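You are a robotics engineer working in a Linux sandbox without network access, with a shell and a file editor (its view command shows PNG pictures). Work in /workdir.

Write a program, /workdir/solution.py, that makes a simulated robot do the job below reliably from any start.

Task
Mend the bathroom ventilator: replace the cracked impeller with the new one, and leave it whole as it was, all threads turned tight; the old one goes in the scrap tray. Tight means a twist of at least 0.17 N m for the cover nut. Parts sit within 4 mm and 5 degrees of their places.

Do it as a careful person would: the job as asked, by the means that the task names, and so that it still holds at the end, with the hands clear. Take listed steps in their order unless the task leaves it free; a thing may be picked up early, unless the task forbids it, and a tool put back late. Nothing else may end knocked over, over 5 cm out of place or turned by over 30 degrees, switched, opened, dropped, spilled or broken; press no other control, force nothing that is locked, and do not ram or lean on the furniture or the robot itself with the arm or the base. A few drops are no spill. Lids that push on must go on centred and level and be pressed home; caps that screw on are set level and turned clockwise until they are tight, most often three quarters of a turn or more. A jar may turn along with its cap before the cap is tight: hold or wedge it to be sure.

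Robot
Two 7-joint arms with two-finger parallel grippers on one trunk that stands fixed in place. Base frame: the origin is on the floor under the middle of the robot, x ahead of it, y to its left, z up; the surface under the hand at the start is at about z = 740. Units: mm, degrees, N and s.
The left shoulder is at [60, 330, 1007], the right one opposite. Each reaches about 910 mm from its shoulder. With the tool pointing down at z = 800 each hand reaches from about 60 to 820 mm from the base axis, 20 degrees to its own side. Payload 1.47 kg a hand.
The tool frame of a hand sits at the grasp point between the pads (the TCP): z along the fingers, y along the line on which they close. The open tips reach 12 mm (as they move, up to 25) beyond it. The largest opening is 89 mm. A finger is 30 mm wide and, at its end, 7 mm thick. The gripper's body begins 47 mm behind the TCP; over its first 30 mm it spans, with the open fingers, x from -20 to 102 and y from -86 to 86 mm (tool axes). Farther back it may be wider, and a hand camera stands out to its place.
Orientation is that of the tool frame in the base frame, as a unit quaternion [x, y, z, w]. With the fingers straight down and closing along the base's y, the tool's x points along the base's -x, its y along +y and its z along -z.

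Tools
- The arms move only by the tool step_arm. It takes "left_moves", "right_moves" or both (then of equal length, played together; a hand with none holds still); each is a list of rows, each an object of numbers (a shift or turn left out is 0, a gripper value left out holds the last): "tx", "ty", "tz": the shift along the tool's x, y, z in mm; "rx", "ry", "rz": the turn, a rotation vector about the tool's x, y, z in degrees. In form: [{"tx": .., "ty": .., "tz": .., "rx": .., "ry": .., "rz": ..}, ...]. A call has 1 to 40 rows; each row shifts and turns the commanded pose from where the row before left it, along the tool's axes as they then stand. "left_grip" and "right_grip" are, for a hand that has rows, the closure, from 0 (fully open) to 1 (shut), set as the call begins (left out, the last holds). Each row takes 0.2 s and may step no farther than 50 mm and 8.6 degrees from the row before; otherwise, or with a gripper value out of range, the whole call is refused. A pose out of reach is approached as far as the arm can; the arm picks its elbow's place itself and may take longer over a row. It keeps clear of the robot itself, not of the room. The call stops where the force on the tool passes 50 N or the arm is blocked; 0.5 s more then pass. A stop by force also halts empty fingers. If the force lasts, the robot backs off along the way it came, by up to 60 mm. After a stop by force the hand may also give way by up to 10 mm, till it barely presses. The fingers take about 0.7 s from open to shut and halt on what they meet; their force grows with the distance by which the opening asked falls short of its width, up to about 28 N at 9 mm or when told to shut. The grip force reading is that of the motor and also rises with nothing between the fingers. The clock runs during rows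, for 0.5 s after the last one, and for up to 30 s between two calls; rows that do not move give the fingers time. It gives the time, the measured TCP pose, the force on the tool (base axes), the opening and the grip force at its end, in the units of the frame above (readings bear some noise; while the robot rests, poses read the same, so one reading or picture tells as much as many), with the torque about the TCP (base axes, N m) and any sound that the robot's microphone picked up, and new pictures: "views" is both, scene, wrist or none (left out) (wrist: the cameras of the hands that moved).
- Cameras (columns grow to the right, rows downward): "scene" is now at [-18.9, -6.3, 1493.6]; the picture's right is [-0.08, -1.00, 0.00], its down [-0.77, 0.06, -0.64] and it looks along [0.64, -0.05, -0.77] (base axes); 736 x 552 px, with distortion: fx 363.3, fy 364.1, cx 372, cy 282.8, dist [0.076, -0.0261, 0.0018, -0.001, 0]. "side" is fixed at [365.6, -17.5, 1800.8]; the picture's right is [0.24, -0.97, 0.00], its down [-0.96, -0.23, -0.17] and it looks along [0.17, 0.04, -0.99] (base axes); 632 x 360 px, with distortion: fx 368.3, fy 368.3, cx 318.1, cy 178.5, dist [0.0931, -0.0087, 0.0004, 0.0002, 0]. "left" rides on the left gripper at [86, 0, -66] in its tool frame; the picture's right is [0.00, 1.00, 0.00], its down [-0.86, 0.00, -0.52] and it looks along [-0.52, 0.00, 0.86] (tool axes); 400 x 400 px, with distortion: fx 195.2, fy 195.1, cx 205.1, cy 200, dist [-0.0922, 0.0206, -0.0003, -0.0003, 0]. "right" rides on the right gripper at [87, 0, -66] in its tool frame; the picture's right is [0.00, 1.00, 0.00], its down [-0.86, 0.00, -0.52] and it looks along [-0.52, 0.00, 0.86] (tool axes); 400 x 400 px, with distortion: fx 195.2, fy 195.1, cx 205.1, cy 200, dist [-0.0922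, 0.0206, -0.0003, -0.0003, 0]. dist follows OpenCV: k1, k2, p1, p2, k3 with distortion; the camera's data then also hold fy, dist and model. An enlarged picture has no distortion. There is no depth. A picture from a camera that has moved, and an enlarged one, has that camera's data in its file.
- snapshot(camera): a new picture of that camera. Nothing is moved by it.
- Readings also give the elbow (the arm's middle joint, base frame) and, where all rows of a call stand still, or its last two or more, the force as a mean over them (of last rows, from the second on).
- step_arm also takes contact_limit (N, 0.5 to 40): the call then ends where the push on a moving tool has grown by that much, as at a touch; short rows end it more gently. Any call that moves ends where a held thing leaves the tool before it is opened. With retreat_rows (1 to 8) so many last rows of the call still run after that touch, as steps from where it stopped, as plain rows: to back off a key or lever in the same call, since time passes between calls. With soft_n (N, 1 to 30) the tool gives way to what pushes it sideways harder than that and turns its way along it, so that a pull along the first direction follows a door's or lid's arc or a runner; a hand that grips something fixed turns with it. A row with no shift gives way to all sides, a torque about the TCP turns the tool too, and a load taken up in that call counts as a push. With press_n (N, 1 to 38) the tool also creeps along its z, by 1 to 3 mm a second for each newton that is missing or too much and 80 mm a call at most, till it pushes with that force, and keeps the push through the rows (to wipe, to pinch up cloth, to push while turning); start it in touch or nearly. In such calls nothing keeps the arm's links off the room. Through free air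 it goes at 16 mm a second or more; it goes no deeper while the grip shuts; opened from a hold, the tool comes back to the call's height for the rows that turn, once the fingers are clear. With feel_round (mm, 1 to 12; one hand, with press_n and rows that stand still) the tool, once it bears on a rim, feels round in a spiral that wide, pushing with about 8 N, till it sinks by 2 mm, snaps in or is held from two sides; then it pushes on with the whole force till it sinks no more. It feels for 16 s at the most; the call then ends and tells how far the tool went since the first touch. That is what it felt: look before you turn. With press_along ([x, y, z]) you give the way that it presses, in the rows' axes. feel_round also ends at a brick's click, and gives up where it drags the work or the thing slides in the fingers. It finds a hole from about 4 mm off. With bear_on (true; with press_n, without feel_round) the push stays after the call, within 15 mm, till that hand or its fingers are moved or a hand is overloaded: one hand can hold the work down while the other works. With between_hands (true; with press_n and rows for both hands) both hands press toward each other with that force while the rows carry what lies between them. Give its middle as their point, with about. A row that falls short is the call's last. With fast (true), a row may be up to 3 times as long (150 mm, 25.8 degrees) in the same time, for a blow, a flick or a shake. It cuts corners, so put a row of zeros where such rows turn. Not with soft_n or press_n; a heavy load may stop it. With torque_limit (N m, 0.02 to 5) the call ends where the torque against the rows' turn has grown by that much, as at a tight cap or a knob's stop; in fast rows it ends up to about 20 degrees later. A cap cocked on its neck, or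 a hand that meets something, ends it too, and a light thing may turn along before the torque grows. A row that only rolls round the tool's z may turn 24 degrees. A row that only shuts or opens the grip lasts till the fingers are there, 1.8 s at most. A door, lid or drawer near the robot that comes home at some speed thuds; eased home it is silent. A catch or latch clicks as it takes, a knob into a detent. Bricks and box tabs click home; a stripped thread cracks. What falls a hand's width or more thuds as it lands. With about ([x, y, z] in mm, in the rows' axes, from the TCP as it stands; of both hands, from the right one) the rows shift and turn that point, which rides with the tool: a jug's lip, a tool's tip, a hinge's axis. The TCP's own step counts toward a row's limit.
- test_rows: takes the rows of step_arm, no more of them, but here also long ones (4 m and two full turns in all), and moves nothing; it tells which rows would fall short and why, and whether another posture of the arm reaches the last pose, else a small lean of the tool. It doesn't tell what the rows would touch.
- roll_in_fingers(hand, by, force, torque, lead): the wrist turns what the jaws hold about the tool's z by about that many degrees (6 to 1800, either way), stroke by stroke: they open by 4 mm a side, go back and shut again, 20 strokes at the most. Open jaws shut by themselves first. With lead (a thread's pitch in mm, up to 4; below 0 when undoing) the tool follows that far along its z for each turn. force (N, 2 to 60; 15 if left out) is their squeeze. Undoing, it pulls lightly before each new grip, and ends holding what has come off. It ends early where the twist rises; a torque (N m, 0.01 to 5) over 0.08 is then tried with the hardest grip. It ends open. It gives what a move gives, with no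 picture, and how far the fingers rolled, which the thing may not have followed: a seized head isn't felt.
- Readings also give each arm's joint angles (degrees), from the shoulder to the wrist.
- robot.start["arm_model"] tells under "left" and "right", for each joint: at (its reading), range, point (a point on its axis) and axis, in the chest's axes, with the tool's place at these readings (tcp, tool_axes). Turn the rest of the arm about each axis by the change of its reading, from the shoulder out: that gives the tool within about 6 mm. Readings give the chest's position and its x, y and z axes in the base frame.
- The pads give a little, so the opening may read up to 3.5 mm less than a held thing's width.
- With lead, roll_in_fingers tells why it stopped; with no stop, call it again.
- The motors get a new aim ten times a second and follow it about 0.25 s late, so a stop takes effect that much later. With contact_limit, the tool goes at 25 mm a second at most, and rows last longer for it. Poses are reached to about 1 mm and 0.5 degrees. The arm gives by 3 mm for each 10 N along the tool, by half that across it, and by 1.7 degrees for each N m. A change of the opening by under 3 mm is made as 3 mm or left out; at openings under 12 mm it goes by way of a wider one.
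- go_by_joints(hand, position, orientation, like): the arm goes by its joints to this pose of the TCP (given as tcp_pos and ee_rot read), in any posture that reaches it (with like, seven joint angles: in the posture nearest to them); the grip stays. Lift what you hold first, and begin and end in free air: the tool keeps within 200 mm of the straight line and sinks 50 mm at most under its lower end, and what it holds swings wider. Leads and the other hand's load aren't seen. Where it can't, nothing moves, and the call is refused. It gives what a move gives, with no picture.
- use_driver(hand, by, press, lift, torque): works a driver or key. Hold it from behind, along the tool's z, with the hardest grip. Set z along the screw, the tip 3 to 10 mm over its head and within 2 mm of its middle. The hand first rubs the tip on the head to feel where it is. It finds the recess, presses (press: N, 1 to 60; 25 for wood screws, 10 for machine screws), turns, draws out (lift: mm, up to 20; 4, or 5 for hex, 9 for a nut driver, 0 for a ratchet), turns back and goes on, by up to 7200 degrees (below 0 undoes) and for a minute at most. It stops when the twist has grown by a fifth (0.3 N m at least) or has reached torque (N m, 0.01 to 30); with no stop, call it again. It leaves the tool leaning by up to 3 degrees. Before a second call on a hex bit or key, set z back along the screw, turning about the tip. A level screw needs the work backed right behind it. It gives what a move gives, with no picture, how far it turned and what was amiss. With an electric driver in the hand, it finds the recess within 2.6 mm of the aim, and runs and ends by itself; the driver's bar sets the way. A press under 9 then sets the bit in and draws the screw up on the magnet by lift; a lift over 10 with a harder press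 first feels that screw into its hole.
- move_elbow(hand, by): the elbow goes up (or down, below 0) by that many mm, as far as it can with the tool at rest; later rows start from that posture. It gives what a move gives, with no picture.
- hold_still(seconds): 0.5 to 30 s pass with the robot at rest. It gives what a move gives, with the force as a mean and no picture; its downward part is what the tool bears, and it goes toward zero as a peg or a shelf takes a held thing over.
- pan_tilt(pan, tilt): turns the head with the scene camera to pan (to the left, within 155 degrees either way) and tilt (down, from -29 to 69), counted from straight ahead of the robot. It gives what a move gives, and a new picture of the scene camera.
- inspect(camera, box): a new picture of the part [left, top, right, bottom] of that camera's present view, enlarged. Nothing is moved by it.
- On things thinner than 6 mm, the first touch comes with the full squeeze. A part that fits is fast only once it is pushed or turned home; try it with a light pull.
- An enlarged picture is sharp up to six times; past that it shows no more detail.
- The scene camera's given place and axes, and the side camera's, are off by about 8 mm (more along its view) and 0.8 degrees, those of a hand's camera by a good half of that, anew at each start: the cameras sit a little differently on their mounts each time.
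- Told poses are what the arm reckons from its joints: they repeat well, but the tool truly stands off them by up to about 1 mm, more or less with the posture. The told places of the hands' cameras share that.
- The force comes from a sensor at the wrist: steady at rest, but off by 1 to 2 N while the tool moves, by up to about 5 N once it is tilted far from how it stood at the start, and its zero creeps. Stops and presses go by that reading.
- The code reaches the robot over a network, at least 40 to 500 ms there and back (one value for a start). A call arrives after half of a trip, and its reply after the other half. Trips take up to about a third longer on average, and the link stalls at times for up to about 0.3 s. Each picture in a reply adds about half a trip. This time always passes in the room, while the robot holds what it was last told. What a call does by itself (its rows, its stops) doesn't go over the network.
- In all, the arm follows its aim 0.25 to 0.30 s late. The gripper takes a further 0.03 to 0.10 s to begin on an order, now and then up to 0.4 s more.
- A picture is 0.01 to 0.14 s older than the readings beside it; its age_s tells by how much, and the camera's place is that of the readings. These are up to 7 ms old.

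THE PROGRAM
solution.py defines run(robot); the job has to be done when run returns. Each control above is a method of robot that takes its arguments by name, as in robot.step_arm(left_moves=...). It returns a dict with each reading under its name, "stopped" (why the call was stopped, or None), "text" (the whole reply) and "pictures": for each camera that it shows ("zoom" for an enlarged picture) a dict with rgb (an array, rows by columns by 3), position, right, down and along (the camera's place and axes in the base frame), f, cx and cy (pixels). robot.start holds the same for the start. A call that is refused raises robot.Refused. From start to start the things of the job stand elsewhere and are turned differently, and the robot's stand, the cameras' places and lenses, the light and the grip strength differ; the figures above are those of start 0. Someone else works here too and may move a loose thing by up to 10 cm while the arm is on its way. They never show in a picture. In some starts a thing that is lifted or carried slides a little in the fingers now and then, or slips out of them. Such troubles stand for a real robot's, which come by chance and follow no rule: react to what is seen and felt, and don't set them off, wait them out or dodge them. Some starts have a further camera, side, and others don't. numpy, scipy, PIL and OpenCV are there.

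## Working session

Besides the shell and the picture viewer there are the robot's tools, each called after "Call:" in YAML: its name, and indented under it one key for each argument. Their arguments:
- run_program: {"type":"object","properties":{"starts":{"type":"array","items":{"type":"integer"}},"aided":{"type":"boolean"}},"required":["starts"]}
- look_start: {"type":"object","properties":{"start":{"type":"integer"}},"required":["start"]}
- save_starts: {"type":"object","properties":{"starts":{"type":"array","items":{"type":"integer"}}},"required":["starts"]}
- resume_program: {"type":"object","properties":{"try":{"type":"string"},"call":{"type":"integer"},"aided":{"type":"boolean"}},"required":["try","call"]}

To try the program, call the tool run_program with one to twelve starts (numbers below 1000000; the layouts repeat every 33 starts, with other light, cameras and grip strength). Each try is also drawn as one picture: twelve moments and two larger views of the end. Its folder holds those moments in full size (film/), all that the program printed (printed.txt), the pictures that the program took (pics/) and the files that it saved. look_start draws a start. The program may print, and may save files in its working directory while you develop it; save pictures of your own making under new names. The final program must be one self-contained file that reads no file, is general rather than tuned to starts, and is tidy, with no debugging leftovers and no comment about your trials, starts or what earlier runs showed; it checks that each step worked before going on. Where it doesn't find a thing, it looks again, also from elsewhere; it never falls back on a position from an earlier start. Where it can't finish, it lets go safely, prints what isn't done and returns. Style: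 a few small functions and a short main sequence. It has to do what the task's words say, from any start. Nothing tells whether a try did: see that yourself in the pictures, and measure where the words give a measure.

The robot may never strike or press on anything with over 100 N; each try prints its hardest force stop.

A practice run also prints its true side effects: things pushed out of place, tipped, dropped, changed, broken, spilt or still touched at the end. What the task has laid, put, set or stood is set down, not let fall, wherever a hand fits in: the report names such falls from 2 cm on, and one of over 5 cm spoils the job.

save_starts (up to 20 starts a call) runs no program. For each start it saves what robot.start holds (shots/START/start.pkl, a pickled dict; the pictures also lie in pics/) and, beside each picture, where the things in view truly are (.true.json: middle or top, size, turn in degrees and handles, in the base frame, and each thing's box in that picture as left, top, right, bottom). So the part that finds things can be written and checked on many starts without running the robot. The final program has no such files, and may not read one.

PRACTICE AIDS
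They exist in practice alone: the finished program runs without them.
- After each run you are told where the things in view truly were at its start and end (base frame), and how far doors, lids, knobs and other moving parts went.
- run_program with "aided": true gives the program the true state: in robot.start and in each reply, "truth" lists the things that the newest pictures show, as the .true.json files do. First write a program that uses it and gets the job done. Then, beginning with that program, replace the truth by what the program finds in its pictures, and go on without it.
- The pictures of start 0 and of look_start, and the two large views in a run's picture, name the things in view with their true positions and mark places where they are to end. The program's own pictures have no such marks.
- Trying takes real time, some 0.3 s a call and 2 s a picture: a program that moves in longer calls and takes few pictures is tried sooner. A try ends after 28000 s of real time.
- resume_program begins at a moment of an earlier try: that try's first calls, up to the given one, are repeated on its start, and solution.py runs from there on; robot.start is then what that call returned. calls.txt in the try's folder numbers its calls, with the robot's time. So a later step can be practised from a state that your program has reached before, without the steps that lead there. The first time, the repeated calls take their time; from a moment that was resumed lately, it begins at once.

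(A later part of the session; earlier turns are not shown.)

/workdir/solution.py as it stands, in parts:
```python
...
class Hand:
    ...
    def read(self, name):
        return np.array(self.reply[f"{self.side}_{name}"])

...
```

```bash
cd /workdir && wc -l src/*.py && cat src/d_job.py
```

```text
  150 src/a_geometry.py
  184 src/b_vision.py
  152 src/c_hand.py
  481 src/d_job.py
  967 total
# ---------------------------------------------------------------- the job

STROKE = 310             # degrees of the wrist; the thread rises by 1 mm a turn
SNUG, TIGHT = 0.15, (0.2, 0.25, 0.3, 0.36)   # N m
SIDESTEPS = 0, -45, 90, 45   # turns of the hand to try where a neighbour is in the fingers' way
LOOKOUTS = [(560, 120), (440, 240), (520, -30), (560, 380)]
ROUND_VIEWS = [(-135, 0, 0, 30), (-60, -50, 50, 15), (30, -50, -50, 50), (110, 0, 0, 15)]


class Job:
    def __init__(self, robot):
        self.hand, self.helper = Hand(robot, "left"), Hand(robot, "right")
        self.nuts = [replace(NUT, name="near cover nut", seat=(-59, 59, 98, -90)),
                     replace(NUT, name="far cover nut", seat=(59, -59, 98, -90))]
        self.cover, self.filter, self.ring, self.cap = map(replace, (COVER, FILTER, RING, CAP))
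        self.old, self.new, self.housing, self.tray = map(replace, (OLD, NEW, HOUSING, TRAY))
        self.fitted = {*self.nuts, self.cover, self.filter, self.ring, self.cap, self.old}
        self.home = None   # where the housing belongs

    def seat_of(self, part):
        return pose_of(frame(*self.housing.pose) @ frame(*part.seat))

    def misfit(self, part):
        """How far the rim of a part that has just been set on is from where it should be."""
        offset = part.pose - self.seat_of(part) - part.proud * UP
        return norm(offset[:3]) + np.radians(norm(offset[4:])) * part.radius

    def berth(self):
        """The nearest pose of the housing at which the upright hand reaches both nuts."""
        far = self.seat_of(self.nuts[1])
        way = (self.hand.shoulder - far[:2]) / norm(self.hand.shoulder - far[:2])
        return self.housing.pose + upright(*way * max(self.hand.overreach(far) + 10, 0), 0)

    def off_centre(self, pose):
        return abs(apply(inv(frame(*self.housing.pose)), pose[:3])[:2]).max()

    # ------------------------------------------------------------ finding

    def spot(self, part):
        """The part's likeliest pose in a wide picture, or None."""
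        twins = [hull(nut, nut.pose) for nut in self.nuts if part in self.nuts and nut is not part]
        view, (x, y) = self.hand.look(twins), self.hand.aim[:2]
        turn = (*part.seat, 0)[3] if part.pose is None else part.pose[3]
        loose = part.width and part not in self.fitted
        best, least = None, 0.7 * part.plain
        for z in [BOARD + part.seat[2]] + [BOARD, TABLE] * loose:
            pose, score = detect(view, part, upright(x, y, z, turn), 400, part.period / 2)
            borne = not loose or (z > BOARD) == (self.off_centre(pose) < 75)
            if score > least and borne and self.hand.overreach(pose) < 150:
                best, least = upright(*pose[:2], z, pose[3]), score
        return best

    def guesses(self, part):
        """Where the part may be: where it last was, then wherever it shows from some lookout."""
        lookouts = [(*place, 1060) for place in LOOKOUTS]
        if part.pose is not None:
            lookouts.insert(0, (*np.clip(part.pose[:2], (380, 0), (600, 420)), 980))
        if not part.astray:
            yield part.pose
        for place in lookouts:
            tips = frame(*place, self.hand.heading(place) - 150)
            self.hand.travel(pose_of(tips @ inv(self.hand.hold)))
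            if (pose := self.spot(part)) is not None:
                yield pose
        raise Trouble(f"the {part.name} is not to be seen")

    def sight(self, part, turn, back=48):
        """Measures a large part's pose from beside it, whatever the hand holds."""
        for x, y, _, own_turn, *_ in self.guesses(part):
            self.hand.travel(pose_of(frame(x, y, CLEAR + 15, turn) @ frame(-back)))
            guess = upright(x, y, BOARD + part.seat[2], own_turn)
            if (pose := recognise(self.hand.look(), part, guess)) is not None:
                part.pose, part.astray = pose, False
                return

    def sight_ventilator(self, turn=-90):
        """Measures the housing's pose; if someone has moved it, it belongs in the new place."""
        expected = self.housing.pose
        if self.cover in self.fitted:
            self.sight(self.cover, turn)
            self.follow_cover()
        else:
            self.sight(self.housing, turn, 160 if self.hand.part is self.cover else 48)
        if self.off_centre(expected) > 22:
            self.home = self.home + self.housing.pose - expected

    def follow_cover(self):
        self.housing.pose = pose_of(frame(*self.cover.pose) @ inv(frame(*self.cover.seat)))
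        self.housing.astray = False

    def survey(self):
        """Finds the ventilator, and learns from views round it how the camera is mounted."""
        hand, views = self.hand, []
        self.helper.square_up()
        self.helper.travel(RIGHT_HOME, width=0)
        hand.go_home()
        self.sight(self.cover, -135)
        for turn, *offset in ROUND_VIEWS:
            hand.travel(pose_of(frame(*self.cover.pose[:2], CLEAR, turn) @ frame(*offset)))
            view = hand.look()
            if (pose := recognise(view, self.cover, self.cover.pose)) is not None:
                views.append((view, refine(view, self.cover, pose)))
        if len(views) < 3:
            raise Trouble("the cover does not show from all sides")
        hand.mount, self.cover.pose = calibrate(views, self.cover)
        self.follow_cover()
        self.home = self.housing.pose
        for part in self.fitted:
            part.pose = self.seat_of(part)
        for part in (self.new, self.tray):
            part.pose, part.astray = next(self.guesses(part)), False

    def facing(self, part, pose):
        """A pose of the part that looks the same but is turned to suit the arm."""
        heading, turn = self.hand.heading(pose), pose[3]
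        if part not in self.fitted and self.hand.overreach(pose) > 0:
            turn = heading
        elif part not in self.fitted:
            if 20 < self.off_centre(pose) < 180:
                turn = bearing(self.housing.pose, pose)
                turn -= wrap(turn - self.housing.pose[3], 90)
            turn += SIDESTEPS[part.misses % len(SIDESTEPS)]
        change = heading + np.clip(wrap(turn - heading), -155, 155) - pose[3]
        if part.period:
            change -= wrap(change, part.period)
        return pose_of(frame(*pose) @ frame(turn=change))

    def locate(self, part, goal=None):
        """Measures the part's pose from close above, with the hand set to take it to the goal."""
        hand = self.hand
        for count, guess in enumerate(self.guesses(part)):
            beyond = max(hand.overreach(pose) for pose in (guess, goal) if pose is not None)
            lean = np.arcsin(np.clip((beyond + 10) / WRIST, 0.375, 0.55)) if beyond > 0 else 0
            hand.set_hold(frame(*part.grip) @ frame(z=12 * np.tan(lean), lean=np.degrees(lean)))
            guess = self.facing(part, guess + 70 * count * (part in self.nuts) * TURN)
            hand.travel(guess + 50 * UP, width=part.width + 16)
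            if part.astray and part not in self.fitted:
                guess = self.how_it_lies(part, guess)
                hand.travel(guess + 50 * UP)
            if self.measure(part, guess):
                return

    def how_it_lies(self, part, guess):
        """Finds which way up and how high a strayed part lies; gives a better guess."""
        view, results = self.hand.look_closely(part, guess), []
        for quarters in range(1 if part.underside is None else 3):
            part.tip(quarters)
            for z in (-9, 0, 9):
                pose, score = detect(view, part, guess + z * UP, 18, 180 if part.tipped else 6)
                results.append((score, quarters, pose))
        _, quarters, pose = max(results, key=lambda result: result[0])
        part.tip(quarters)
        return upright(*pose[:4])

    def measure(self, part, guess):
        pose = recognise(self.hand.look_closely(part, guess), part, guess, 18)
        part.astray = pose is None
        if not part.astray:
            part.pose = pose
        return not part.astray

    def free_place(self, part):
        """A place near the ventilator where the picture shows bare, flat ground all round."""
        x, y = self.berth()[:2]
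        lookout = x - 210, y + 150
        self.hand.travel(upright(*lookout, 1090, self.hand.heading(lookout) - 155))
        xs, ys = np.arange(-400, 140, 2), np.arange(-160, 520, 2)
        offsets, places = grid(xs, ys), grid(x + xs, y + ys)
        room = free_room(self.hand.look(), x + xs, y + ys)
        spare = room - max(part.radius + 14, 38, 32 - part.grip[1])
        usable = (room > part.radius + 2) & (abs(offsets).max(1) > 185) & (places[:, 0] > 330)
        usable &= offsets[:, 1] < (370 if part.tipped else 450)
        usable &= norm(places - self.hand.shoulder, axis=1) < REACH - 30
        if not usable.any():
            raise Trouble(f"there is no room for the {part.name}")
        cost = norm(offsets, axis=1) + np.maximum(np.minimum(2 * spare, 60), -200 * spare)
        for tall, swing in ((self.cover, (135, 245)), (self.housing, (165, 355))):
            gap = (abs(places - tall.pose[:2]) - swing).max(1)
            cost += 50 * part.tipped * np.maximum(-gap, 0)
        best = np.where(usable, cost, np.inf).argmin()
        return upright(*places[best], BOARD, 90 if part.tipped else part.seat[3])

    # ------------------------------------------------------------ handling

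    def straddle(self, part):
        """Brings the open fingers down round the part."""
        hand = self.hand
        hand.travel(part.pose + 30 * UP)
        if hand.lower(hand.aim - 30 * UP) and hand.aim[2] > part.pose[2] + 3:
            hand.move(hand.aim + 30 * UP)
            part.astray, part.misses = True, part.misses + 1
            raise Trouble(f"the fingers met something at the {part.name}")

    def grasp(self, part):
        self.straddle(part)
        self.hand.move(self.hand.aim, width=0)
        if not self.hand.grips(part):
            part.astray = True
            raise Trouble(f"the fingers missed the {part.name}")

    def lift(self, part):
        """Lifts the gripped part without force, up to carrying height."""
        hand = self.hand
        hand.part, part.misses = part, 0
        self.fitted.discard(part)
        if hand.move(hand.aim + 25 * UP, step=5, contact_limit=7, loaded=True):
            hand.lower(hand.aim - 25 * UP, 8)
            hand.release(40)
            if norm((part.pose - self.seat_of(part))[:2]) < 5:
                self.fitted.add(part)
            raise Trouble(f"the {part.name} is stuck")
        hand.move(hand.aim + max(CLEAR - hand.aim[2], 0) * UP)

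    def check_hold(self, part):
        """Looks at how the part sits in the fingers, and keeps the part at the hand's aim."""
        hand, aim = self.hand, self.hand.aim
        if self.measure(part, hand.pose()):
            hand.set_hold(inv(frame(*part.pose)) @ hand.tips())
        hand.move(aim)

    def set_down(self, part, place):
        hand = self.hand
        hand.travel(place + 35 * UP)
        self.check_hold(part)
        if not hand.lower(hand.aim - 55 * UP, 3) or hand.aim[2] > place[2] + 6:
            hand.move(hand.aim + 60 * UP)
            raise Trouble(f"the {part.name} found no flat ground")
        x, y, z, turn = hand.pose()[:4]
        part.pose, part.astray = upright(x, y, place[2] if z > BOARD - 4.5 else TABLE, turn), False
        hand.release(50)

    def stand_up(self, part):
        """Sets a tumbled part down and tips it upright, by a quarter turn for each new grip."""
        hand = self.hand
        hand.go_home()
        self.set_down(part, self.free_place(part))
        hand.set_hold(frame(7.5, 0, -2.5))
        above, part.astray = part.pose + 22 * UP, True
        while part.tipped and not hand.move(above + 55 * LEAN, contact_limit=10):
            hand.lower(part.pose + part.middle() * UP + 55 * LEAN)
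            hand.move(hand.aim, width=0)
            hand.move(above + 55 * LEAN, above - 25 * LEAN, contact_limit=10)
            hand.lower(hand.aim - 14 * UP, 3)
            hand.move(hand.aim, width=part.width + 14, loaded=True)
            part.tip(part.tipped - 1)
        hand.move(hand.aim + 25 * UP, part.pose + 70 * UP)

    def feel_into(self, part, seat):
        """Lowers the part into its seat; while it stands on a rim, tries spots on a spiral."""
        hand, spread = self.hand, (1.3, 0.9) if part.radius > 20 else (0.65, 0.65)
        for count in range(16):
            offset = count ** 0.5 * np.array([np.cos(2.4 * count), np.sin(2.4 * count)]) * spread
            spot = pose_of(frame(*seat) @ frame(*offset))
            over = [hand.aim + 3 * UP, spot + (hand.aim[2] + 3 - spot[2]) * UP] if count else []
            hand.move(hand.aim, *over, spot - 4 * UP, step=2.5, contact_limit=5, loaded=count > 0)
            if hand.aim[2] < seat[2] + part.proud + 2.5:
                return
        hand.move(seat + 45 * UP, step=10)
        raise Trouble(f"the {part.name} did not go into its seat")

    def settle(self):
        """Moves the held part round a small circle, so that no side of it stays up on a rim."""
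        middle = self.hand.aim - UP
        path = [middle + upright(*point) for point in circle(2, 0, count=10)[:, :3]]
        self.hand.move(*path, *path, middle, loaded=True)

    def slide(self, goal):
        """Slides the closed ventilator by the cover's knob, with its weight taken off."""
        hand, cover = self.hand, self.cover
        for tolerance in (2.5, 2.5, 4, 8):
            self.sight_ventilator()
            if norm((self.housing.pose - goal)[[0, 1, 3]]) < tolerance:
                return
            self.locate(cover)
            self.grasp(cover)
            end = pose_of(frame(*goal) @ frame(*cover.seat))
            hand.move(hand.aim + 6 * UP, step=2, loaded=True)
            hand.move(end + 6 * UP, step=4, turn_step=1, contact_limit=15, loaded=True)
            hand.move(hand.aim + (end - hand.aim) * UP, step=2, loaded=True)
            cover.pose = hand.pose()
            self.follow_cover()
            hand.release(40)
        raise Trouble("the ventilator does not slide to its place")

    # ------------------------------------------------------------ nuts

    def strokes(self, nut, way):
        """Grips the nut anew and yields the end of the stroke; way is 1 to undo, -1 to do up."""
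        hand, bottom = self.hand, BOARD + nut.seat[2]
        self.draw_near()
        height = np.clip(nut.pose[2] - bottom, 0, nut.proud)
        nut.pose, nut.astray = self.seat_of(nut) + height * UP, False
        self.locate(nut)
        self.straddle(nut)
        turn = hand.heading(nut.pose) - way * STROKE / 2
        for _ in range(nut.proud + (4 if way > 0 else 12)):
            first = upright(*nut.pose[:3], turn)
            hand.move(upright(*first[:3], hand.aim[3]), first, width=nut.width + 12, loaded=True)
            hand.move(first, width=0)
            if not hand.grips(nut):
                break
            nut.pose[2] = np.clip(nut.pose[2] + way * STROKE / 360, bottom, bottom + nut.proud)
            yield upright(*nut.pose[:3], turn + way * STROKE)
        raise Trouble(f"the {nut.name} does not follow its thread")

    def unscrew(self, nut):
        """Turns the nut till a light pull lifts it."""
        hand = self.hand
        for end in self.strokes(nut, 1):
            hand.move(end, loaded=True)
            if end[2] >= BOARD + nut.seat[2] + nut.proud:
                hand.move(end + 6 * UP, step=1.2, contact_limit=4, loaded=True)
                if hand.aim[2] > end[2] + 3:
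                    return

    def tighten(self, nut):
        """Runs the nut down till it is snug, then twists it as hard as the grip allows."""
        hand, torques = self.hand, []
        for end in self.strokes(nut, -1):
            if torques:
                end = hand.aim - 30 * TURN
                if hand.move(end, turn_step=3.5, torque_limit=torques.pop(), loaded=True):
                    break
            elif hand.move(end, torque_limit=SNUG, loaded=True):
                torques = list(TIGHT)
        hand.release(50)
        if not self.measure(nut, nut.pose) or nut.pose[2] > self.seat_of(nut)[2] + 3:
            raise Trouble(f"the {nut.name} is not down on the cover")

    # ------------------------------------------------------------ cap

    def pull_off(self, cap):
        """Pulls the gripped cap off its shaft while the other hand holds the housing down."""
        helper = self.helper
        corner = pose_of(frame(*self.housing.pose) @ frame(-44, -44, 60, 135, 0, -38))
        aside = corner + upright(-70, -70, 80)
        try:
            helper.travel(aside)
            helper.move(corner + 15 * UP)
            if not helper.lower(corner - 6 * UP):
                raise Trouble("the right hand did not reach the housing")
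            down = (helper.tips() @ TCP)[:3, :3].T @ (-0.19, -0.19, -0.96)
            helper.move(*[helper.aim] * 4, press_n=30, press_along=down.tolist(), bear_on=True)
            self.hand.move(self.hand.aim + 35 * UP, step=2.5, loaded=True)
        finally:
            helper.move(helper.aim + 50 * UP, step=12, loaded=True)
            helper.move(aside, RIGHT_HOME)

    def press_home(self, cap):
        hand = self.hand
        self.locate(cap)
        hand.set_hold(frame(z=cap.height))
        hand.travel(cap.pose + 12 * UP, width=0)
        touched = hand.lower(hand.aim - 18 * UP)
        for force in (20, 28, 38):
            if touched and "snap" not in hand.heard:
                hand.move(*[hand.aim] * 3, press_n=force, loaded=True)
        hand.move(hand.aim + 45 * UP, step=12, loaded=True)
        if "snap" not in hand.heard:
            raise Trouble("the cap did not snap home")

    # ------------------------------------------------------------ steps

    def pick_up(self, part, goal):
        """Gets the part into the hand, the right way up."""
        for _ in range(3):
            if self.hand.part is not part:
                self.take(part, goal)
            if not part.tipped:
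                return
            self.stand_up(part)
        raise Trouble(f"the {part.name} does not stay upright")

    def take(self, part, goal):
        if part in self.fitted and part in self.nuts:
            self.unscrew(part)
        else:
            if part in self.fitted:
                self.sight_ventilator(part.seat[3])
                part.pose, part.astray = self.seat_of(part), False
            self.locate(part, goal)
            self.grasp(part)
            if part in self.fitted and part is self.cap:
                self.pull_off(part)
        self.lift(part)

    def get_ready(self):
        """Lets go of what the hand does not carry, and straightens a twisted arm."""
        hand = self.hand
        if not hand.part:
            if hand.shut:
                hand.release(40)
            hand.set_hold(np.eye(4))
            if abs(hand.read("joint angles")[2]) > 35:
                hand.go_home()

    def draw_near(self):
        """Brings the far nut within reach, moving the new impeller out of the way."""
        self.sight_ventilator()
        if norm(self.berth() - self.housing.pose) > 7:
            if self.new not in self.fitted and abs(self.new.pose - self.berth())[:2].max() < 150:
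                self.take_off(self.new)
            self.slide(self.berth())

    def push_back(self):
        self.sight_ventilator()
        self.slide(self.home)

    def take_off(self, part):
        place = self.free_place(part)
        self.pick_up(part, place)
        self.set_down(part, place)

    def scrap(self, part):
        self.pick_up(part, self.tray.pose)
        turn = self.hand.heading(self.tray.pose)
        self.sight(self.tray, turn, 90)
        self.set_down(part, upright(*self.tray.pose[:2], BOARD + 4, turn))
        self.sight(self.tray, turn)
        if not self.measure(part, part.pose) or norm((part.pose - self.tray.pose)[:3]) > 25:
            raise Trouble(f"the {part.name} is not in the tray")

    def put_on(self, part):
        hand = self.hand
        self.pick_up(part, self.seat_of(part))
        self.sight_ventilator(self.seat_of(part)[3])
        seat = self.seat_of(part)
        hand.travel(seat + 45 * UP)
        self.check_hold(part)
        hand.heard = ""
        self.feel_into(part, seat)
        if part is self.ring:
            self.settle()
        part.pose = seat + part.proud * UP
        hand.release(50)
        if not self.measure(part, part.pose) or self.misfit(part) > part.play:
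            part.play += 1
            raise Trouble(f"the {part.name} does not sit right")
        if part is self.cover:
            part.seat = pose_of(inv(frame(*self.housing.pose)) @ frame(*part.pose))
        self.fitted.add(part)

    def stand_clear(self):
        """Sets down what the hand still holds, and takes it away from the work."""
        if self.hand.part:
            self.take_off(self.hand.part)
            self.get_ready()
        self.hand.travel(HOME)


def describe(step, *parts):
    return " ".join([step.__name__.replace("_", " "), *(part.name for part in parts)])


def attempt(job, step, *parts):
    """Runs a step until it works, five times at the most; tells if it did."""
    for _ in range(5):
        try:
            job.get_ready()
            step(*parts)
            return True
        except (Trouble, job.hand.robot.Refused) as trouble:
            print(f"{describe(step, *parts)}: {trouble}")
    return False


def run(robot):
    job = Job(robot)
    stack = [job.cover, job.filter, job.ring]
    steps = [(job.survey,), (job.draw_near,)]
    steps += [(job.take_off, part) for part in [*job.nuts, *stack, job.cap]]
    steps += [(job.scrap, job.old), (job.put_on, job.new)]
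    steps += [(job.put_on, job.cap), (job.press_home, job.cap)]
    steps += [(job.put_on, part) for part in reversed(stack)]
    steps += [(step, nut) for step in (job.put_on, job.tighten) for nut in job.nuts]
    steps += [(job.push_back,)]
    while steps and attempt(job, *steps[0]):
        steps.pop(0)
    attempt(job, job.stand_clear)
    if steps:
        print("Not done:", ", ".join(describe(*step) for step in steps))
```

```bash
cd /workdir && cat src/a_geometry.py src/b_vision.py
```

```text
"""Replaces the cracked impeller of a bathroom ventilator.

The left hand does the work and finds each part by fitting its outline to pictures
of the hand's camera. The right hand holds the housing down while the cap is pulled.
A pose is [x, y, z, turn, lean, cant] in mm and degrees: of a part's foot, or of the
fingertips, with x towards the hand's camera and z up the fingers.
"""
from dataclasses import dataclass, replace

import cv2
import numpy as np
from numpy.linalg import inv, norm
from scipy.optimize import least_squares
from scipy.spatial.transform import Rotation

UP, TURN, LEAN, CANT = np.eye(6)[2:]
TABLE, BOARD = 740, 749


class Trouble(Exception):
    """A step did not work."""


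# ---------------------------------------------------------------- geometry

def wrap(angle, period=360):
    return (angle + period / 2) % period - period / 2


def frame(x=0, y=0, z=0, turn=0, lean=0, cant=0):
    matrix = np.eye(4)
    matrix[:3, :3] = Rotation.from_euler("ZYX", [turn, -lean, cant], degrees=True).as_matrix()
    matrix[:3, 3] = x, y, z
    return matrix


def pose_of(matrix):
    turn, pitch, cant = Rotation.from_matrix(matrix[:3, :3]).as_euler("ZYX", degrees=True)
    return np.array([*matrix[:3, 3], turn, -pitch, cant])


def upright(x, y, z, turn=0):
    return np.array([x, y, z, turn, 0, 0], float)


def apply(matrix, points):
    return points @ matrix[:3, :3].T + matrix[:3, 3]


def bearing(start, end):
    return np.degrees(np.arctan2(end[1] - start[1], end[0] - start[0]))


def grid(*axes):
    return np.stack(np.meshgrid(*axes), -1).reshape(-1, len(axes)).astype(float)


# ---------------------------------------------------------------- parts

NEAR, FAR = 1, -1


def circle(radius, z, half=0, count=40):
    """Edge points: place, direction, and the half (as seen from the camera) that shows."""
    angle = np.arange(count) * 2 * np.pi / count
    cos, sin, one = np.cos(angle), np.sin(angle), np.ones(count)
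    return np.c_[radius * cos, radius * sin, z * one, -sin, cos, 0 * one, half * one]


def lines(xs, ys, z, direction):
    points = grid(xs, ys, [z])
    return np.c_[points, np.tile([*direction, 0, 0], (len(points), 1))]


def square(half, z):
    along = np.linspace(8 - half, half - 8, 22)
    return np.r_[lines(along, [-half, half], z, (1, 0)), lines([-half, half], along, z, (0, 1))]


@dataclass(eq=False)
class Part:
    name: str
    radius: float
    height: float
    edges: np.ndarray
    face: np.ndarray          # points that show the part's colour
    colour: tuple             # hue, its spread, least and most saturation, least and most value
    width: float = 0          # between the fingers
    grip: tuple = (0, 0, 0)   # where the fingertips go
    seat: tuple = (0, 0, 0)   # its pose in the housing
    proud: float = 0          # how far above its seat it stands when merely set on
    play: float = 3           # how far off its seat it may seem; more after each new try
    period: int = 0           # the turn after which it looks the same; 0 if it is round
    plain: float = 0.5        # the least match at which it counts as seen
    underside: np.ndarray = None   # the edges that show from below, if it is apt to tumble
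    pose: np.ndarray = None
    astray: bool = True       # it has to be searched for
    misses: int = 0           # how often the fingers have failed to get round it where it is
    tipped: int = 0           # quarter turns from upright

    def tip(self, quarters):
        if self.underside is not None:
            self.tipped, self.period = quarters, 360 * (quarters % 2)

    def extent(self):
        return self.edges[:, 0].max()

    def middle(self):
        return self.radius if self.tipped % 2 else self.height / 2

    def body(self, pose):
        """The frame of its edges when it stands or lies at the pose."""
        tumble = frame(z=self.middle(), lean=90 * self.tipped) @ frame(z=-self.height / 2)
        return frame(*pose) @ tumble


BRASS, RED = (48, 20, 0.3, 1, 0.1, 1), (2, 14, 0.3, 1, 0.06, 1)
GREEN, BLUE = (135, 40, 0.2, 1, 0.08, 1), (216, 18, 0.2, 1, 0.08, 1)
WHITE, GREY = (0, 180, 0, 0.27, 0.4, 1), (0, 180, 0, 0.35, 0.1, 1)
BLACK = (0, 180, 0, 0.4, 0, 0.5)
GLARE = 0.92   # from this share of a picture's greatest brightness on, metal has no colour

NUT = Part("cover nut", 12.5, 16,
           np.r_[circle(12.1, 16, count=61), circle(3.2, 16), circle(12.1, 4.3, NEAR)],
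           circle(8, 16), BRASS, 24.5, (0, 0, 2.5), proud=6, play=5, plain=0.37,
           underside=np.r_[circle(12.1, 5, count=61), circle(7, 0), circle(7, 5, NEAR),
                           circle(3.2, 0), circle(12.1, 16, NEAR)])
COVER = Part("cover", 75, 54,
             np.r_[square(75, 38), circle(17, 38, NEAR),
                   lines(range(-40, 41, 8), [-53.2, -21.8, 21.8, 53.2], 38, (1, 0)),
                   lines([-46, 46], np.linspace(-50, 50, 9), 38, (0, 1))],
             square(62, 38), WHITE, 34, (0, 0, 40), (0, 0, 60, -90), period=180, plain=0.7)
FILTER = Part("dust filter", 51, 20,
              np.r_[circle(50.8, 6.5, FAR), circle(45.1, 6.5), circle(10, 20, FAR),
                    circle(10, 6.5, NEAR)],
              circle(48, 6.5), GREEN, 20, (0, 0, 8.5), (0, 0, 70, -90))
RING = Part("inlet ring", 56, 18,
            np.r_[circle(56, 18), circle(52, 18, FAR), circle(41, 14), circle(41, 0, FAR),
                  circle(56, 0, NEAR)],
            circle(46, 14), BLACK, 17.5, (0, -47.2, 6), (0, 0, 56, -90))
CAP = Part("spinner cap", 11, 17.5, np.r_[circle(8.2, 17.5), circle(11, 14), circle(11, 0, NEAR)],
           circle(5, 17.5), RED, 22, (0, 0, 3), (0, 0, 48, 45), proud=2, play=5,
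           underside=np.r_[circle(11, 0), circle(3.2, 0), circle(11, 14, NEAR)])
NEW = Part("new impeller", 45, 26, np.r_[circle(15, 26, count=60), circle(3.4, 26, count=20)],
           np.r_[circle(10, 26), circle(28, 7)], BLUE, 30, (0, 0, 15), (0, 0, 22, 45))
OLD = replace(NEW, name="cracked impeller", colour=GREY)
HOUSING = Part("housing", 75, 60, square(75, 60), square(66, 60), WHITE, period=90, plain=0.7)
TRAY = Part("scrap tray", 65, 26, square(64.3, 26), square(58, 26), RED, period=90, plain=0.7)


# ---------------------------------------------------------------- vision

class View:
    """A picture with its camera's true place and a mask of what the hand hides."""

    def __init__(self, picture, mount, hidden=()):
        self.told = np.eye(4)
        self.told[:3] = np.transpose([picture[k] for k in ("right", "down", "along", "position")])
        self.place = self.told @ frame(*mount)
        self.focus, self.centre = picture["f"], np.array([picture["cx"], picture["cy"]])
        self.distortion, self.enlarged = picture.get("dist", np.zeros(5)), "dist" not in picture
        self.rgb = cv2.GaussianBlur(np.float32(picture["rgb"]), (0, 0), 0.8)
        self.hsv = cv2.cvtColor(self.rgb / 255, cv2.COLOR_RGB2HSV)
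        dy, dx = np.gradient(np.log(self.rgb + 25), axis=(0, 1))
        self.slopes = np.dstack([(a * b).mean(2) for a, b in ((dx, dx), (dx, dy), (dy, dy))])
        self.clear = np.ones(self.rgb.shape[:2], np.uint8)
        for corners in hidden:
            cv2.fillConvexPoly(self.clear, cv2.convexHull(np.int32(self.project(corners))), 0)

    def project(self, points):
        local = apply(inv(self.place), points)
        x, y = np.moveaxis(local[..., :2] / np.maximum(local[..., 2:], 1), -1, 0)
        k1, k2, p1, p2, k3 = self.distortion
        r = np.minimum(x * x + y * y, 4)
        k = 1 + r * (k1 + r * (k2 + r * k3)) + 2 * (p1 * y + p2 * x)
        return np.stack([x * k + p2 * r, y * k + p1 * r], -1) * self.focus + self.centre

    def pixel_size(self, pose):
        return apply(inv(self.place), pose[:3])[2] / self.focus

    def outline(self, part, pose):
        """The part's edge points that face the camera, with their normals in the picture."""
        body = part.body(pose)
        eye = apply(inv(body), self.place[:3, 3])
        edges = part.underside if part.tipped and eye[2] < part.height else part.edges
        points, along, half = edges[:, :3], edges[:, 3:6], edges[:, 6]
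        shows = half * ((eye - points) * points)[:, :2].sum(1) >= 0
        here, ahead = (self.project(apply(body, p[shows])) for p in (points, points + along))
        normals = (ahead - here)[:, ::-1] * [1, -1]
        return points[shows], normals / (norm(normals, axis=1, keepdims=True) + 1e-9)


def sample(image, pixels):
    """The image's values at an array of pixel places; 0 outside of it."""
    flat = np.float32(pixels).reshape(-1, 2)
    block = np.resize(flat, (len(flat) // 1024 + 1, 1024, 2))
    values = cv2.remap(image, block, None, cv2.INTER_LINEAR).reshape(-1, *image.shape[2:])
    return values[:len(flat)].reshape(pixels.shape[:-1] + image.shape[2:])


def mean_where_clear(view, pixels, values):
    clear = sample(view.clear, pixels)
    return (values * clear).sum(-1) / np.maximum(clear.sum(-1), 0.45 * clear.shape[-1])


def colour_match(view, part, pose, shifts):
    """For each shift of the pose, the share of the part's face that has its colour."""
    pixels = view.project(apply(part.body(pose), part.face[::3, :3]) + shifts[:, None])
    hue, saturation, value = np.moveaxis(sample(view.hsv, pixels.round()), -1, 0)
    wanted, spread, pale, deep, dark, bright = part.colour
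    fits = (abs(wrap(hue - wanted)) <= spread) & (pale <= saturation) & (saturation <= deep)
    fits &= (dark <= value) & (value <= bright + 0.01)
    if part.colour == BRASS and view.enlarged:
        fits |= value > GLARE * view.hsv[..., 2].max()
    return mean_where_clear(view, pixels, fits)


def edge_match(view, part, pose, shifts):
    """For each shift of the pose, how well edges run along the outline: 0 by chance, 1 at best."""
    points, normals = view.outline(part, pose)
    pixels = view.project(apply(part.body(pose), points) + shifts[:, None])
    xx, xy, yy = np.moveaxis(sample(view.slopes, pixels), -1, 0)
    nx, ny = normals.T
    along = ((xx - yy) * (nx * nx - ny * ny) + 4 * xy * nx * ny) / (xx + yy + 0.018 ** 2)
    return mean_where_clear(view, pixels, along)


def match(view, part, pose):
    here = np.zeros((1, 3))
    colour = colour_match(view, part, pose, here)[0]
    return edge_match(view, part, pose, here)[0] * min(colour / 0.6, 1)


def edge_misfit(view, part, pose, reach):
    """Finds edges within reach (pixels) of the outline; gives pose -> their distances from it."""
    points, normals = view.outline(part, pose)
    steps = np.linspace(-reach, reach, 41)
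    pixels = view.project(apply(part.body(pose), points))
    across = pixels[:, None] + normals[:, None] * steps[:, None]
    half = 0.75 * normals[:, None]
    contrast = norm(sample(view.rgb, across + half) - sample(view.rgb, across - half), axis=2)
    best = contrast.argmax(1)
    peak = np.maximum(contrast - 0.8 * contrast.max(1, keepdims=True), 1e-6)
    peak *= abs(steps - steps[best, None]) < 1.5
    found = (across * peak[..., None]).sum(1) / peak.sum(1, keepdims=True)
    good = (best % 40 > 0) & (contrast.max(1) > 5)
    good &= sample(view.clear, across + half).all(1) & sample(view.clear, across - half).all(1)
    points, found, normals = points[good], found[good], normals[good]
    return lambda trial: ((view.project(apply(part.body(trial), points)) - found) * normals).sum(1)


def refine(view, part, pose, level=False):
    """Fits the pose to the edges; if level, its height and tilt are kept."""
    slack = np.array([30, 30, 5, 30 if part.period else 0.01, 8, 8], float)
    if level:
        slack[[2, 4, 5]] = 0.001
    start = pose
    for reach in (5, 4, 3, 2):
        misfit = edge_misfit(view, part, pose, reach)
        pose = start + least_squares(lambda d: np.r_[misfit(start + d), d / slack], pose - start,
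                                     loss="cauchy", f_scale=reach / 5).x
    return pose


def fit(view, part, start):
    """The part's pose near the start, and its match; level unless it plainly is not."""
    level = refine(view, part, start, level=True)
    free = refine(view, part, refine(view, part, level))
    change = abs(free - level)
    plainly_off = change[2] > 3 or change[4:].max() > 50 / part.extent()
    gain = match(view, part, free) - match(view, part, level)
    pose = free if change[2] < 25 and gain > (0 if plainly_off else 0.05) else level
    return pose, match(view, part, pose)


def detect(view, part, guess, span, swing=6):
    """The part's best pose within span (mm) and swing (degrees) of the guess, and its match."""
    step = min(2.5 * max(view.pixel_size(guess), 0.1), part.extent() / 5, 4)
    offsets = np.arange(-span, span + step, step)
    shifts = grid(offsets, offsets, [0])
    colour = colour_match(view, part, guess, shifts)
    shifts, colour = shifts[colour > 0.5], colour[colour > 0.5]
    best = guess, 0
    if not len(shifts):
        return best
    turns = np.arange(-swing, swing, np.degrees(step / part.extent())) if part.period else [0]
    scores = colour * [edge_match(view, part, guess + turn * TURN, shifts) for turn in turns]
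    for _ in range(3):
        turn, shift = np.unravel_index(scores.argmax(), scores.shape)
        scores[:, norm(shifts - shifts[shift], axis=1) < 2.5 * step] = -1
        found = fit(view, part, guess + upright(*shifts[shift], turns[turn]))
        if found[1] > best[1] + 0.03:
            best = found
    return best


def recognise(view, part, guess, span=25):
    """The part's pose near the guess, or None; a poor match is tried raised and tilted, too."""
    best, least = None, part.plain
    for change in [0, *(size * way for way in (1.5 * UP, LEAN, CANT) for size in (-4, 4))]:
        pose, score = detect(view, part, guess + change, span)
        if score > least:
            best, least = pose, score + 0.03
        if least > part.plain + 0.15:
            break
    return best


def free_room(view, xs, ys):
    """For each place of a grid on the bench, the distance to the nearest edge or hidden spot."""
    pixels = view.project(grid(xs, ys, [BOARD])).reshape(len(ys), len(xs), 2)
    rough = sample(view.slopes, pixels)[..., ::2].sum(2) > 0.027 ** 2
    speck = cv2.blur(np.float32(rough), (11, 11)) < 0.1
    bare = np.pad((~rough | speck) * sample(view.clear, pixels), 1)
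    return (xs[1] - xs[0]) * cv2.distanceTransform(bare, cv2.DIST_C, 3)[1:-1, 1:-1].ravel()


def calibrate(views, cover):
    """How the camera sits on its mount, and the cover's pose, from several views of the cover."""
    misfits = [edge_misfit(view, cover, pose, 2) for view, pose in views]

    def residuals(unknown):
        for view, _ in views:
            view.place = view.told @ frame(*unknown[:6])
        pose = upright(unknown[6], unknown[7], BOARD + cover.seat[2], unknown[8])
        return np.concatenate([misfit(pose) for misfit in misfits] + [unknown[3:6]])

    start = np.r_[np.zeros(6), views[0][1][[0, 1, 3]]]
    best = least_squares(residuals, start, loss="soft_l1", f_scale=0.3)
    if np.median(abs(best.fun)) > 0.7:
        raise Trouble("the views of the cover do not agree")
    return best.x[:6], upright(*best.x[6:8], BOARD + cover.seat[2], best.x[8])
```

```bash
cd /workdir && cat src/c_hand.py
```

```text
# ---------------------------------------------------------------- hands

TCP = frame(z=24, cant=180)
FULL_WIDTH = 88.8
CLEAR = BOARD + 135      # carrying height, over the studs
REACH = 700              # from the shoulder to the wrist, seen from above
WRIST = 247              # from the wrist to the fingertips
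HOME, RIGHT_HOME = upright(420, 220, 1050, -160), upright(330, -280, 1000, 135)


class Hand:
    """One arm. Its poses are those of the part that it holds or is about to grasp."""

    def __init__(self, robot, side):
        self.robot, self.side, self.reply = robot, side, robot.start
        self.sign = 1 if side == "left" else -1
        self.shoulder = np.array([60, 330 * self.sign])
        self.mount = np.zeros(6)
        self.part = None
        self.shut = False
        self.heard = ""
        self.set_hold(np.eye(4))

    def read(self, name):
        return np.array(self.reply[f"{self.side}_{name}"])

    def tips(self):
        tool = frame(*self.read("tcp_pos"))
        tool[:3, :3] = Rotation.from_quat(self.read("ee_rot")).as_matrix()
        return tool @ inv(TCP)

    def pose(self):
        pose = pose_of(self.tips() @ inv(self.hold))
        wrist = self.heading(pose) + self.sign * self.read("joint angles")[6]
        pose[3] = wrist + wrap(pose[3] - wrist)
        return pose

    def set_hold(self, hold):
        """Sets the fingertips' frame within the frame of the part."""
        self.hold = hold
        self.aim = self.pose()

    def heading(self, pose):
        return bearing(self.shoulder, pose)

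    def overreach(self, pose):
        return norm(pose[:2] - self.shoulder) - REACH

    def rows(self, start, goal, step, turn_step):
        """The rows of step_arm that lead straight from one pose to another."""
        change = goal - start
        on_axis = np.allclose((frame(0, 0, 0, *start[3:]) @ self.hold)[:2, 2:], 0)
        rolls = np.allclose(change[[0, 1, 4, 5]], 0) and abs(change[2]) < abs(change[3]) / 300
        if not (on_axis and rolls):
            turn_step = min(turn_step, 8.5)
        count = int(max(norm(change[:3]) / step, abs(change[3:]).sum() / turn_step)) + 1
        tools = [frame(*pose) @ self.hold @ TCP for pose in np.linspace(start, goal, count + 1)]
        for before, after in zip(tools, tools[1:]):
            row = inv(before) @ after
            values = np.r_[row[:3, 3], Rotation.from_matrix(row[:3, :3]).as_rotvec(degrees=True)]
            yield dict(zip(("tx", "ty", "tz", "rx", "ry", "rz"), values.round(5).tolist()))

    def move(self, *goals, step=36, turn_step=23.9, width=None, loaded=False, **options):
        """Goes through the goals, if loaded then on from its last aim; tells if it was stopped."""
        if width is not None:
            options[f"{self.side}_grip"] = 1 - width / FULL_WIDTH
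            self.shut = width == 0
        path = [self.aim if loaded else self.pose(), *goals]
        rows = [row for a, b in zip(path, goals) for row in self.rows(a, b, step, turn_step)]
        for first in range(0, len(rows), 40):
            options[f"{self.side}_moves"] = rows[first:first + 40]
            self.reply = self.robot.step_arm(**options)
            self.heard += str([line for line in self.reply["text"].splitlines() if "heard" in line])
            if self.reply["stopped"]:
                break
        self.aim = self.pose() if self.reply["stopped"] else goals[-1]
        if self.part and not self.grips(self.part):
            part, self.part = self.part, None
            part.pose, part.astray = self.aim, True
            raise Trouble(f"the {part.name} slipped out of the fingers")
        return bool(self.reply["stopped"])

    def grips(self, part):
        return abs(self.read("gripper_width") - part.width) < 5

    def travel(self, goal, width=None):
        """Goes to the goal through free air."""
        goal, heading = np.array(goal), self.heading(goal)
        goal[3] = heading + wrap(goal[3] - heading)
        path = [goal]
        if norm((goal - self.aim)[[0, 1, 3, 4]]) > 15:
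            path = [p + (CLEAR - p[2]) * UP for p in (self.aim, goal) if p[2] < CLEAR - 2] + path
        self.move(*path, width=width)
        if abs(self.pose() - goal).max() > 3 and not self.reply["stopped"]:
            self.move(goal)
        if abs(self.pose() - goal).max() > 4:
            raise Trouble(f"the {self.side} hand did not get to {goal[:3].round()}")

    def square_up(self):
        """Brings the elbow just inside the line from the shoulder to the hand."""
        like, heading = self.read("joint angles"), self.heading(self.aim)
        like[::2] = -self.sign * heading - 8, 8, 0, self.sign * (self.aim[3] - heading)
        self.reply = self.robot.go_by_joints(
            hand=self.side, position=self.read("tcp_pos").tolist(),
            orientation=self.read("ee_rot").tolist(), like=like.tolist())

    def go_home(self):
        self.travel(pose_of(frame(*HOME) @ inv(self.hold)))
        self.square_up()

    def lower(self, goal, force=4):
        """Goes down to the goal gently; tells if it touched something."""
        return self.move(self.aim, goal, step=3.5, contact_limit=force)

    def release(self, rise):
        width, self.part = min(self.read("gripper_width") + 16, FULL_WIDTH), None
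        self.move(self.aim, width=float(width), loaded=True)
        self.move(self.aim + 8 * UP, self.aim + rise * UP, loaded=True)

    def hidden(self, rear=-16):
        """Corners of the fingers (from x = rear on), their links and the palm."""
        half = self.read("gripper_width") / 2
        tip = 12.5 * ((half - 7) / 37.5) ** 2
        finger = np.r_[grid([rear, 17], [half, half + 11], [tip - 2]),
                       grid([rear, 18], [half, half + 18], [tip + 45])]
        link = np.r_[finger[-4:], grid([rear, 15], [half, half + 35], [70])]
        palm = grid([-20, 41], [-55, 55], [76])
        shapes = [finger, link, finger * [1, -1, 1], link * [1, -1, 1], palm]
        return [apply(self.tips(), shape) for shape in shapes]

    def look(self, ignore=()):
        picture = self.robot.snapshot(camera=self.side)["pictures"][self.side]
        held = [hull(self.part, self.pose())] if self.part else []
        return View(picture, self.mount, [*self.hidden(), *held, *ignore])

    def look_closely(self, part, pose):
        """An enlarged view of the part's expected place."""
        camera = View(self.robot.start["pictures"][self.side], self.mount)
        camera.place = self.tips() @ inv(Hand(self.robot, self.side).tips()) @ camera.place
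        half = min((1.2 * part.extent() + 25) / camera.pixel_size(pose), 200)
        middle = np.clip(camera.project(pose[:3] + [0, 0, part.height]), half, 400 - half)
        box = np.r_[middle - half, middle + half].round().astype(int).tolist()
        picture = self.robot.inspect(camera=self.side, box=box)["pictures"]["zoom"]
        return View(picture, self.mount, self.hidden(rear=6))


def hull(part, pose):
    outline = square if part.period else circle
    size = part.radius + 2
    return apply(frame(*pose), np.r_[outline(size, 0), outline(size, part.face[0, 2])][:, :3])
```

```bash
cd /workdir && cat src/*.py > solution.py && python -c "import ast;ast.parse(open('solution.py').read())" && tail -22 solution.py && md5sum solution.py && cp solution.py dev/solution_v031.py
```

```text
            step(*parts)
            return True
        except (Trouble, job.hand.robot.Refused) as trouble:
            print(f"{describe(step, *parts)}: {trouble}")
    return False


def run(robot):
    job = Job(robot)
    stack = [job.cover, job.filter, job.ring]
    steps = [(job.survey,), (job.draw_near,)]
    steps += [(job.take_off, part) for part in [*job.nuts, *stack, job.cap]]
    steps += [(job.scrap, job.old), (job.put_on, job.new)]
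    steps += [(job.put_on, job.cap), (job.press_home, job.cap)]
    steps += [(job.put_on, part) for part in reversed(stack)]
    steps += [(step, nut) for step in (job.put_on, job.tighten) for nut in job.nuts]
    steps += [(job.push_back,)]
    while steps and attempt(job, *steps[0]):
        steps.pop(0)
    attempt(job, job.stand_clear)
    if steps:
        print("Not done:", ", ".join(describe(*step) for step in steps))
4d631a3695f0b430825e77f0eb623745  solution.py
```

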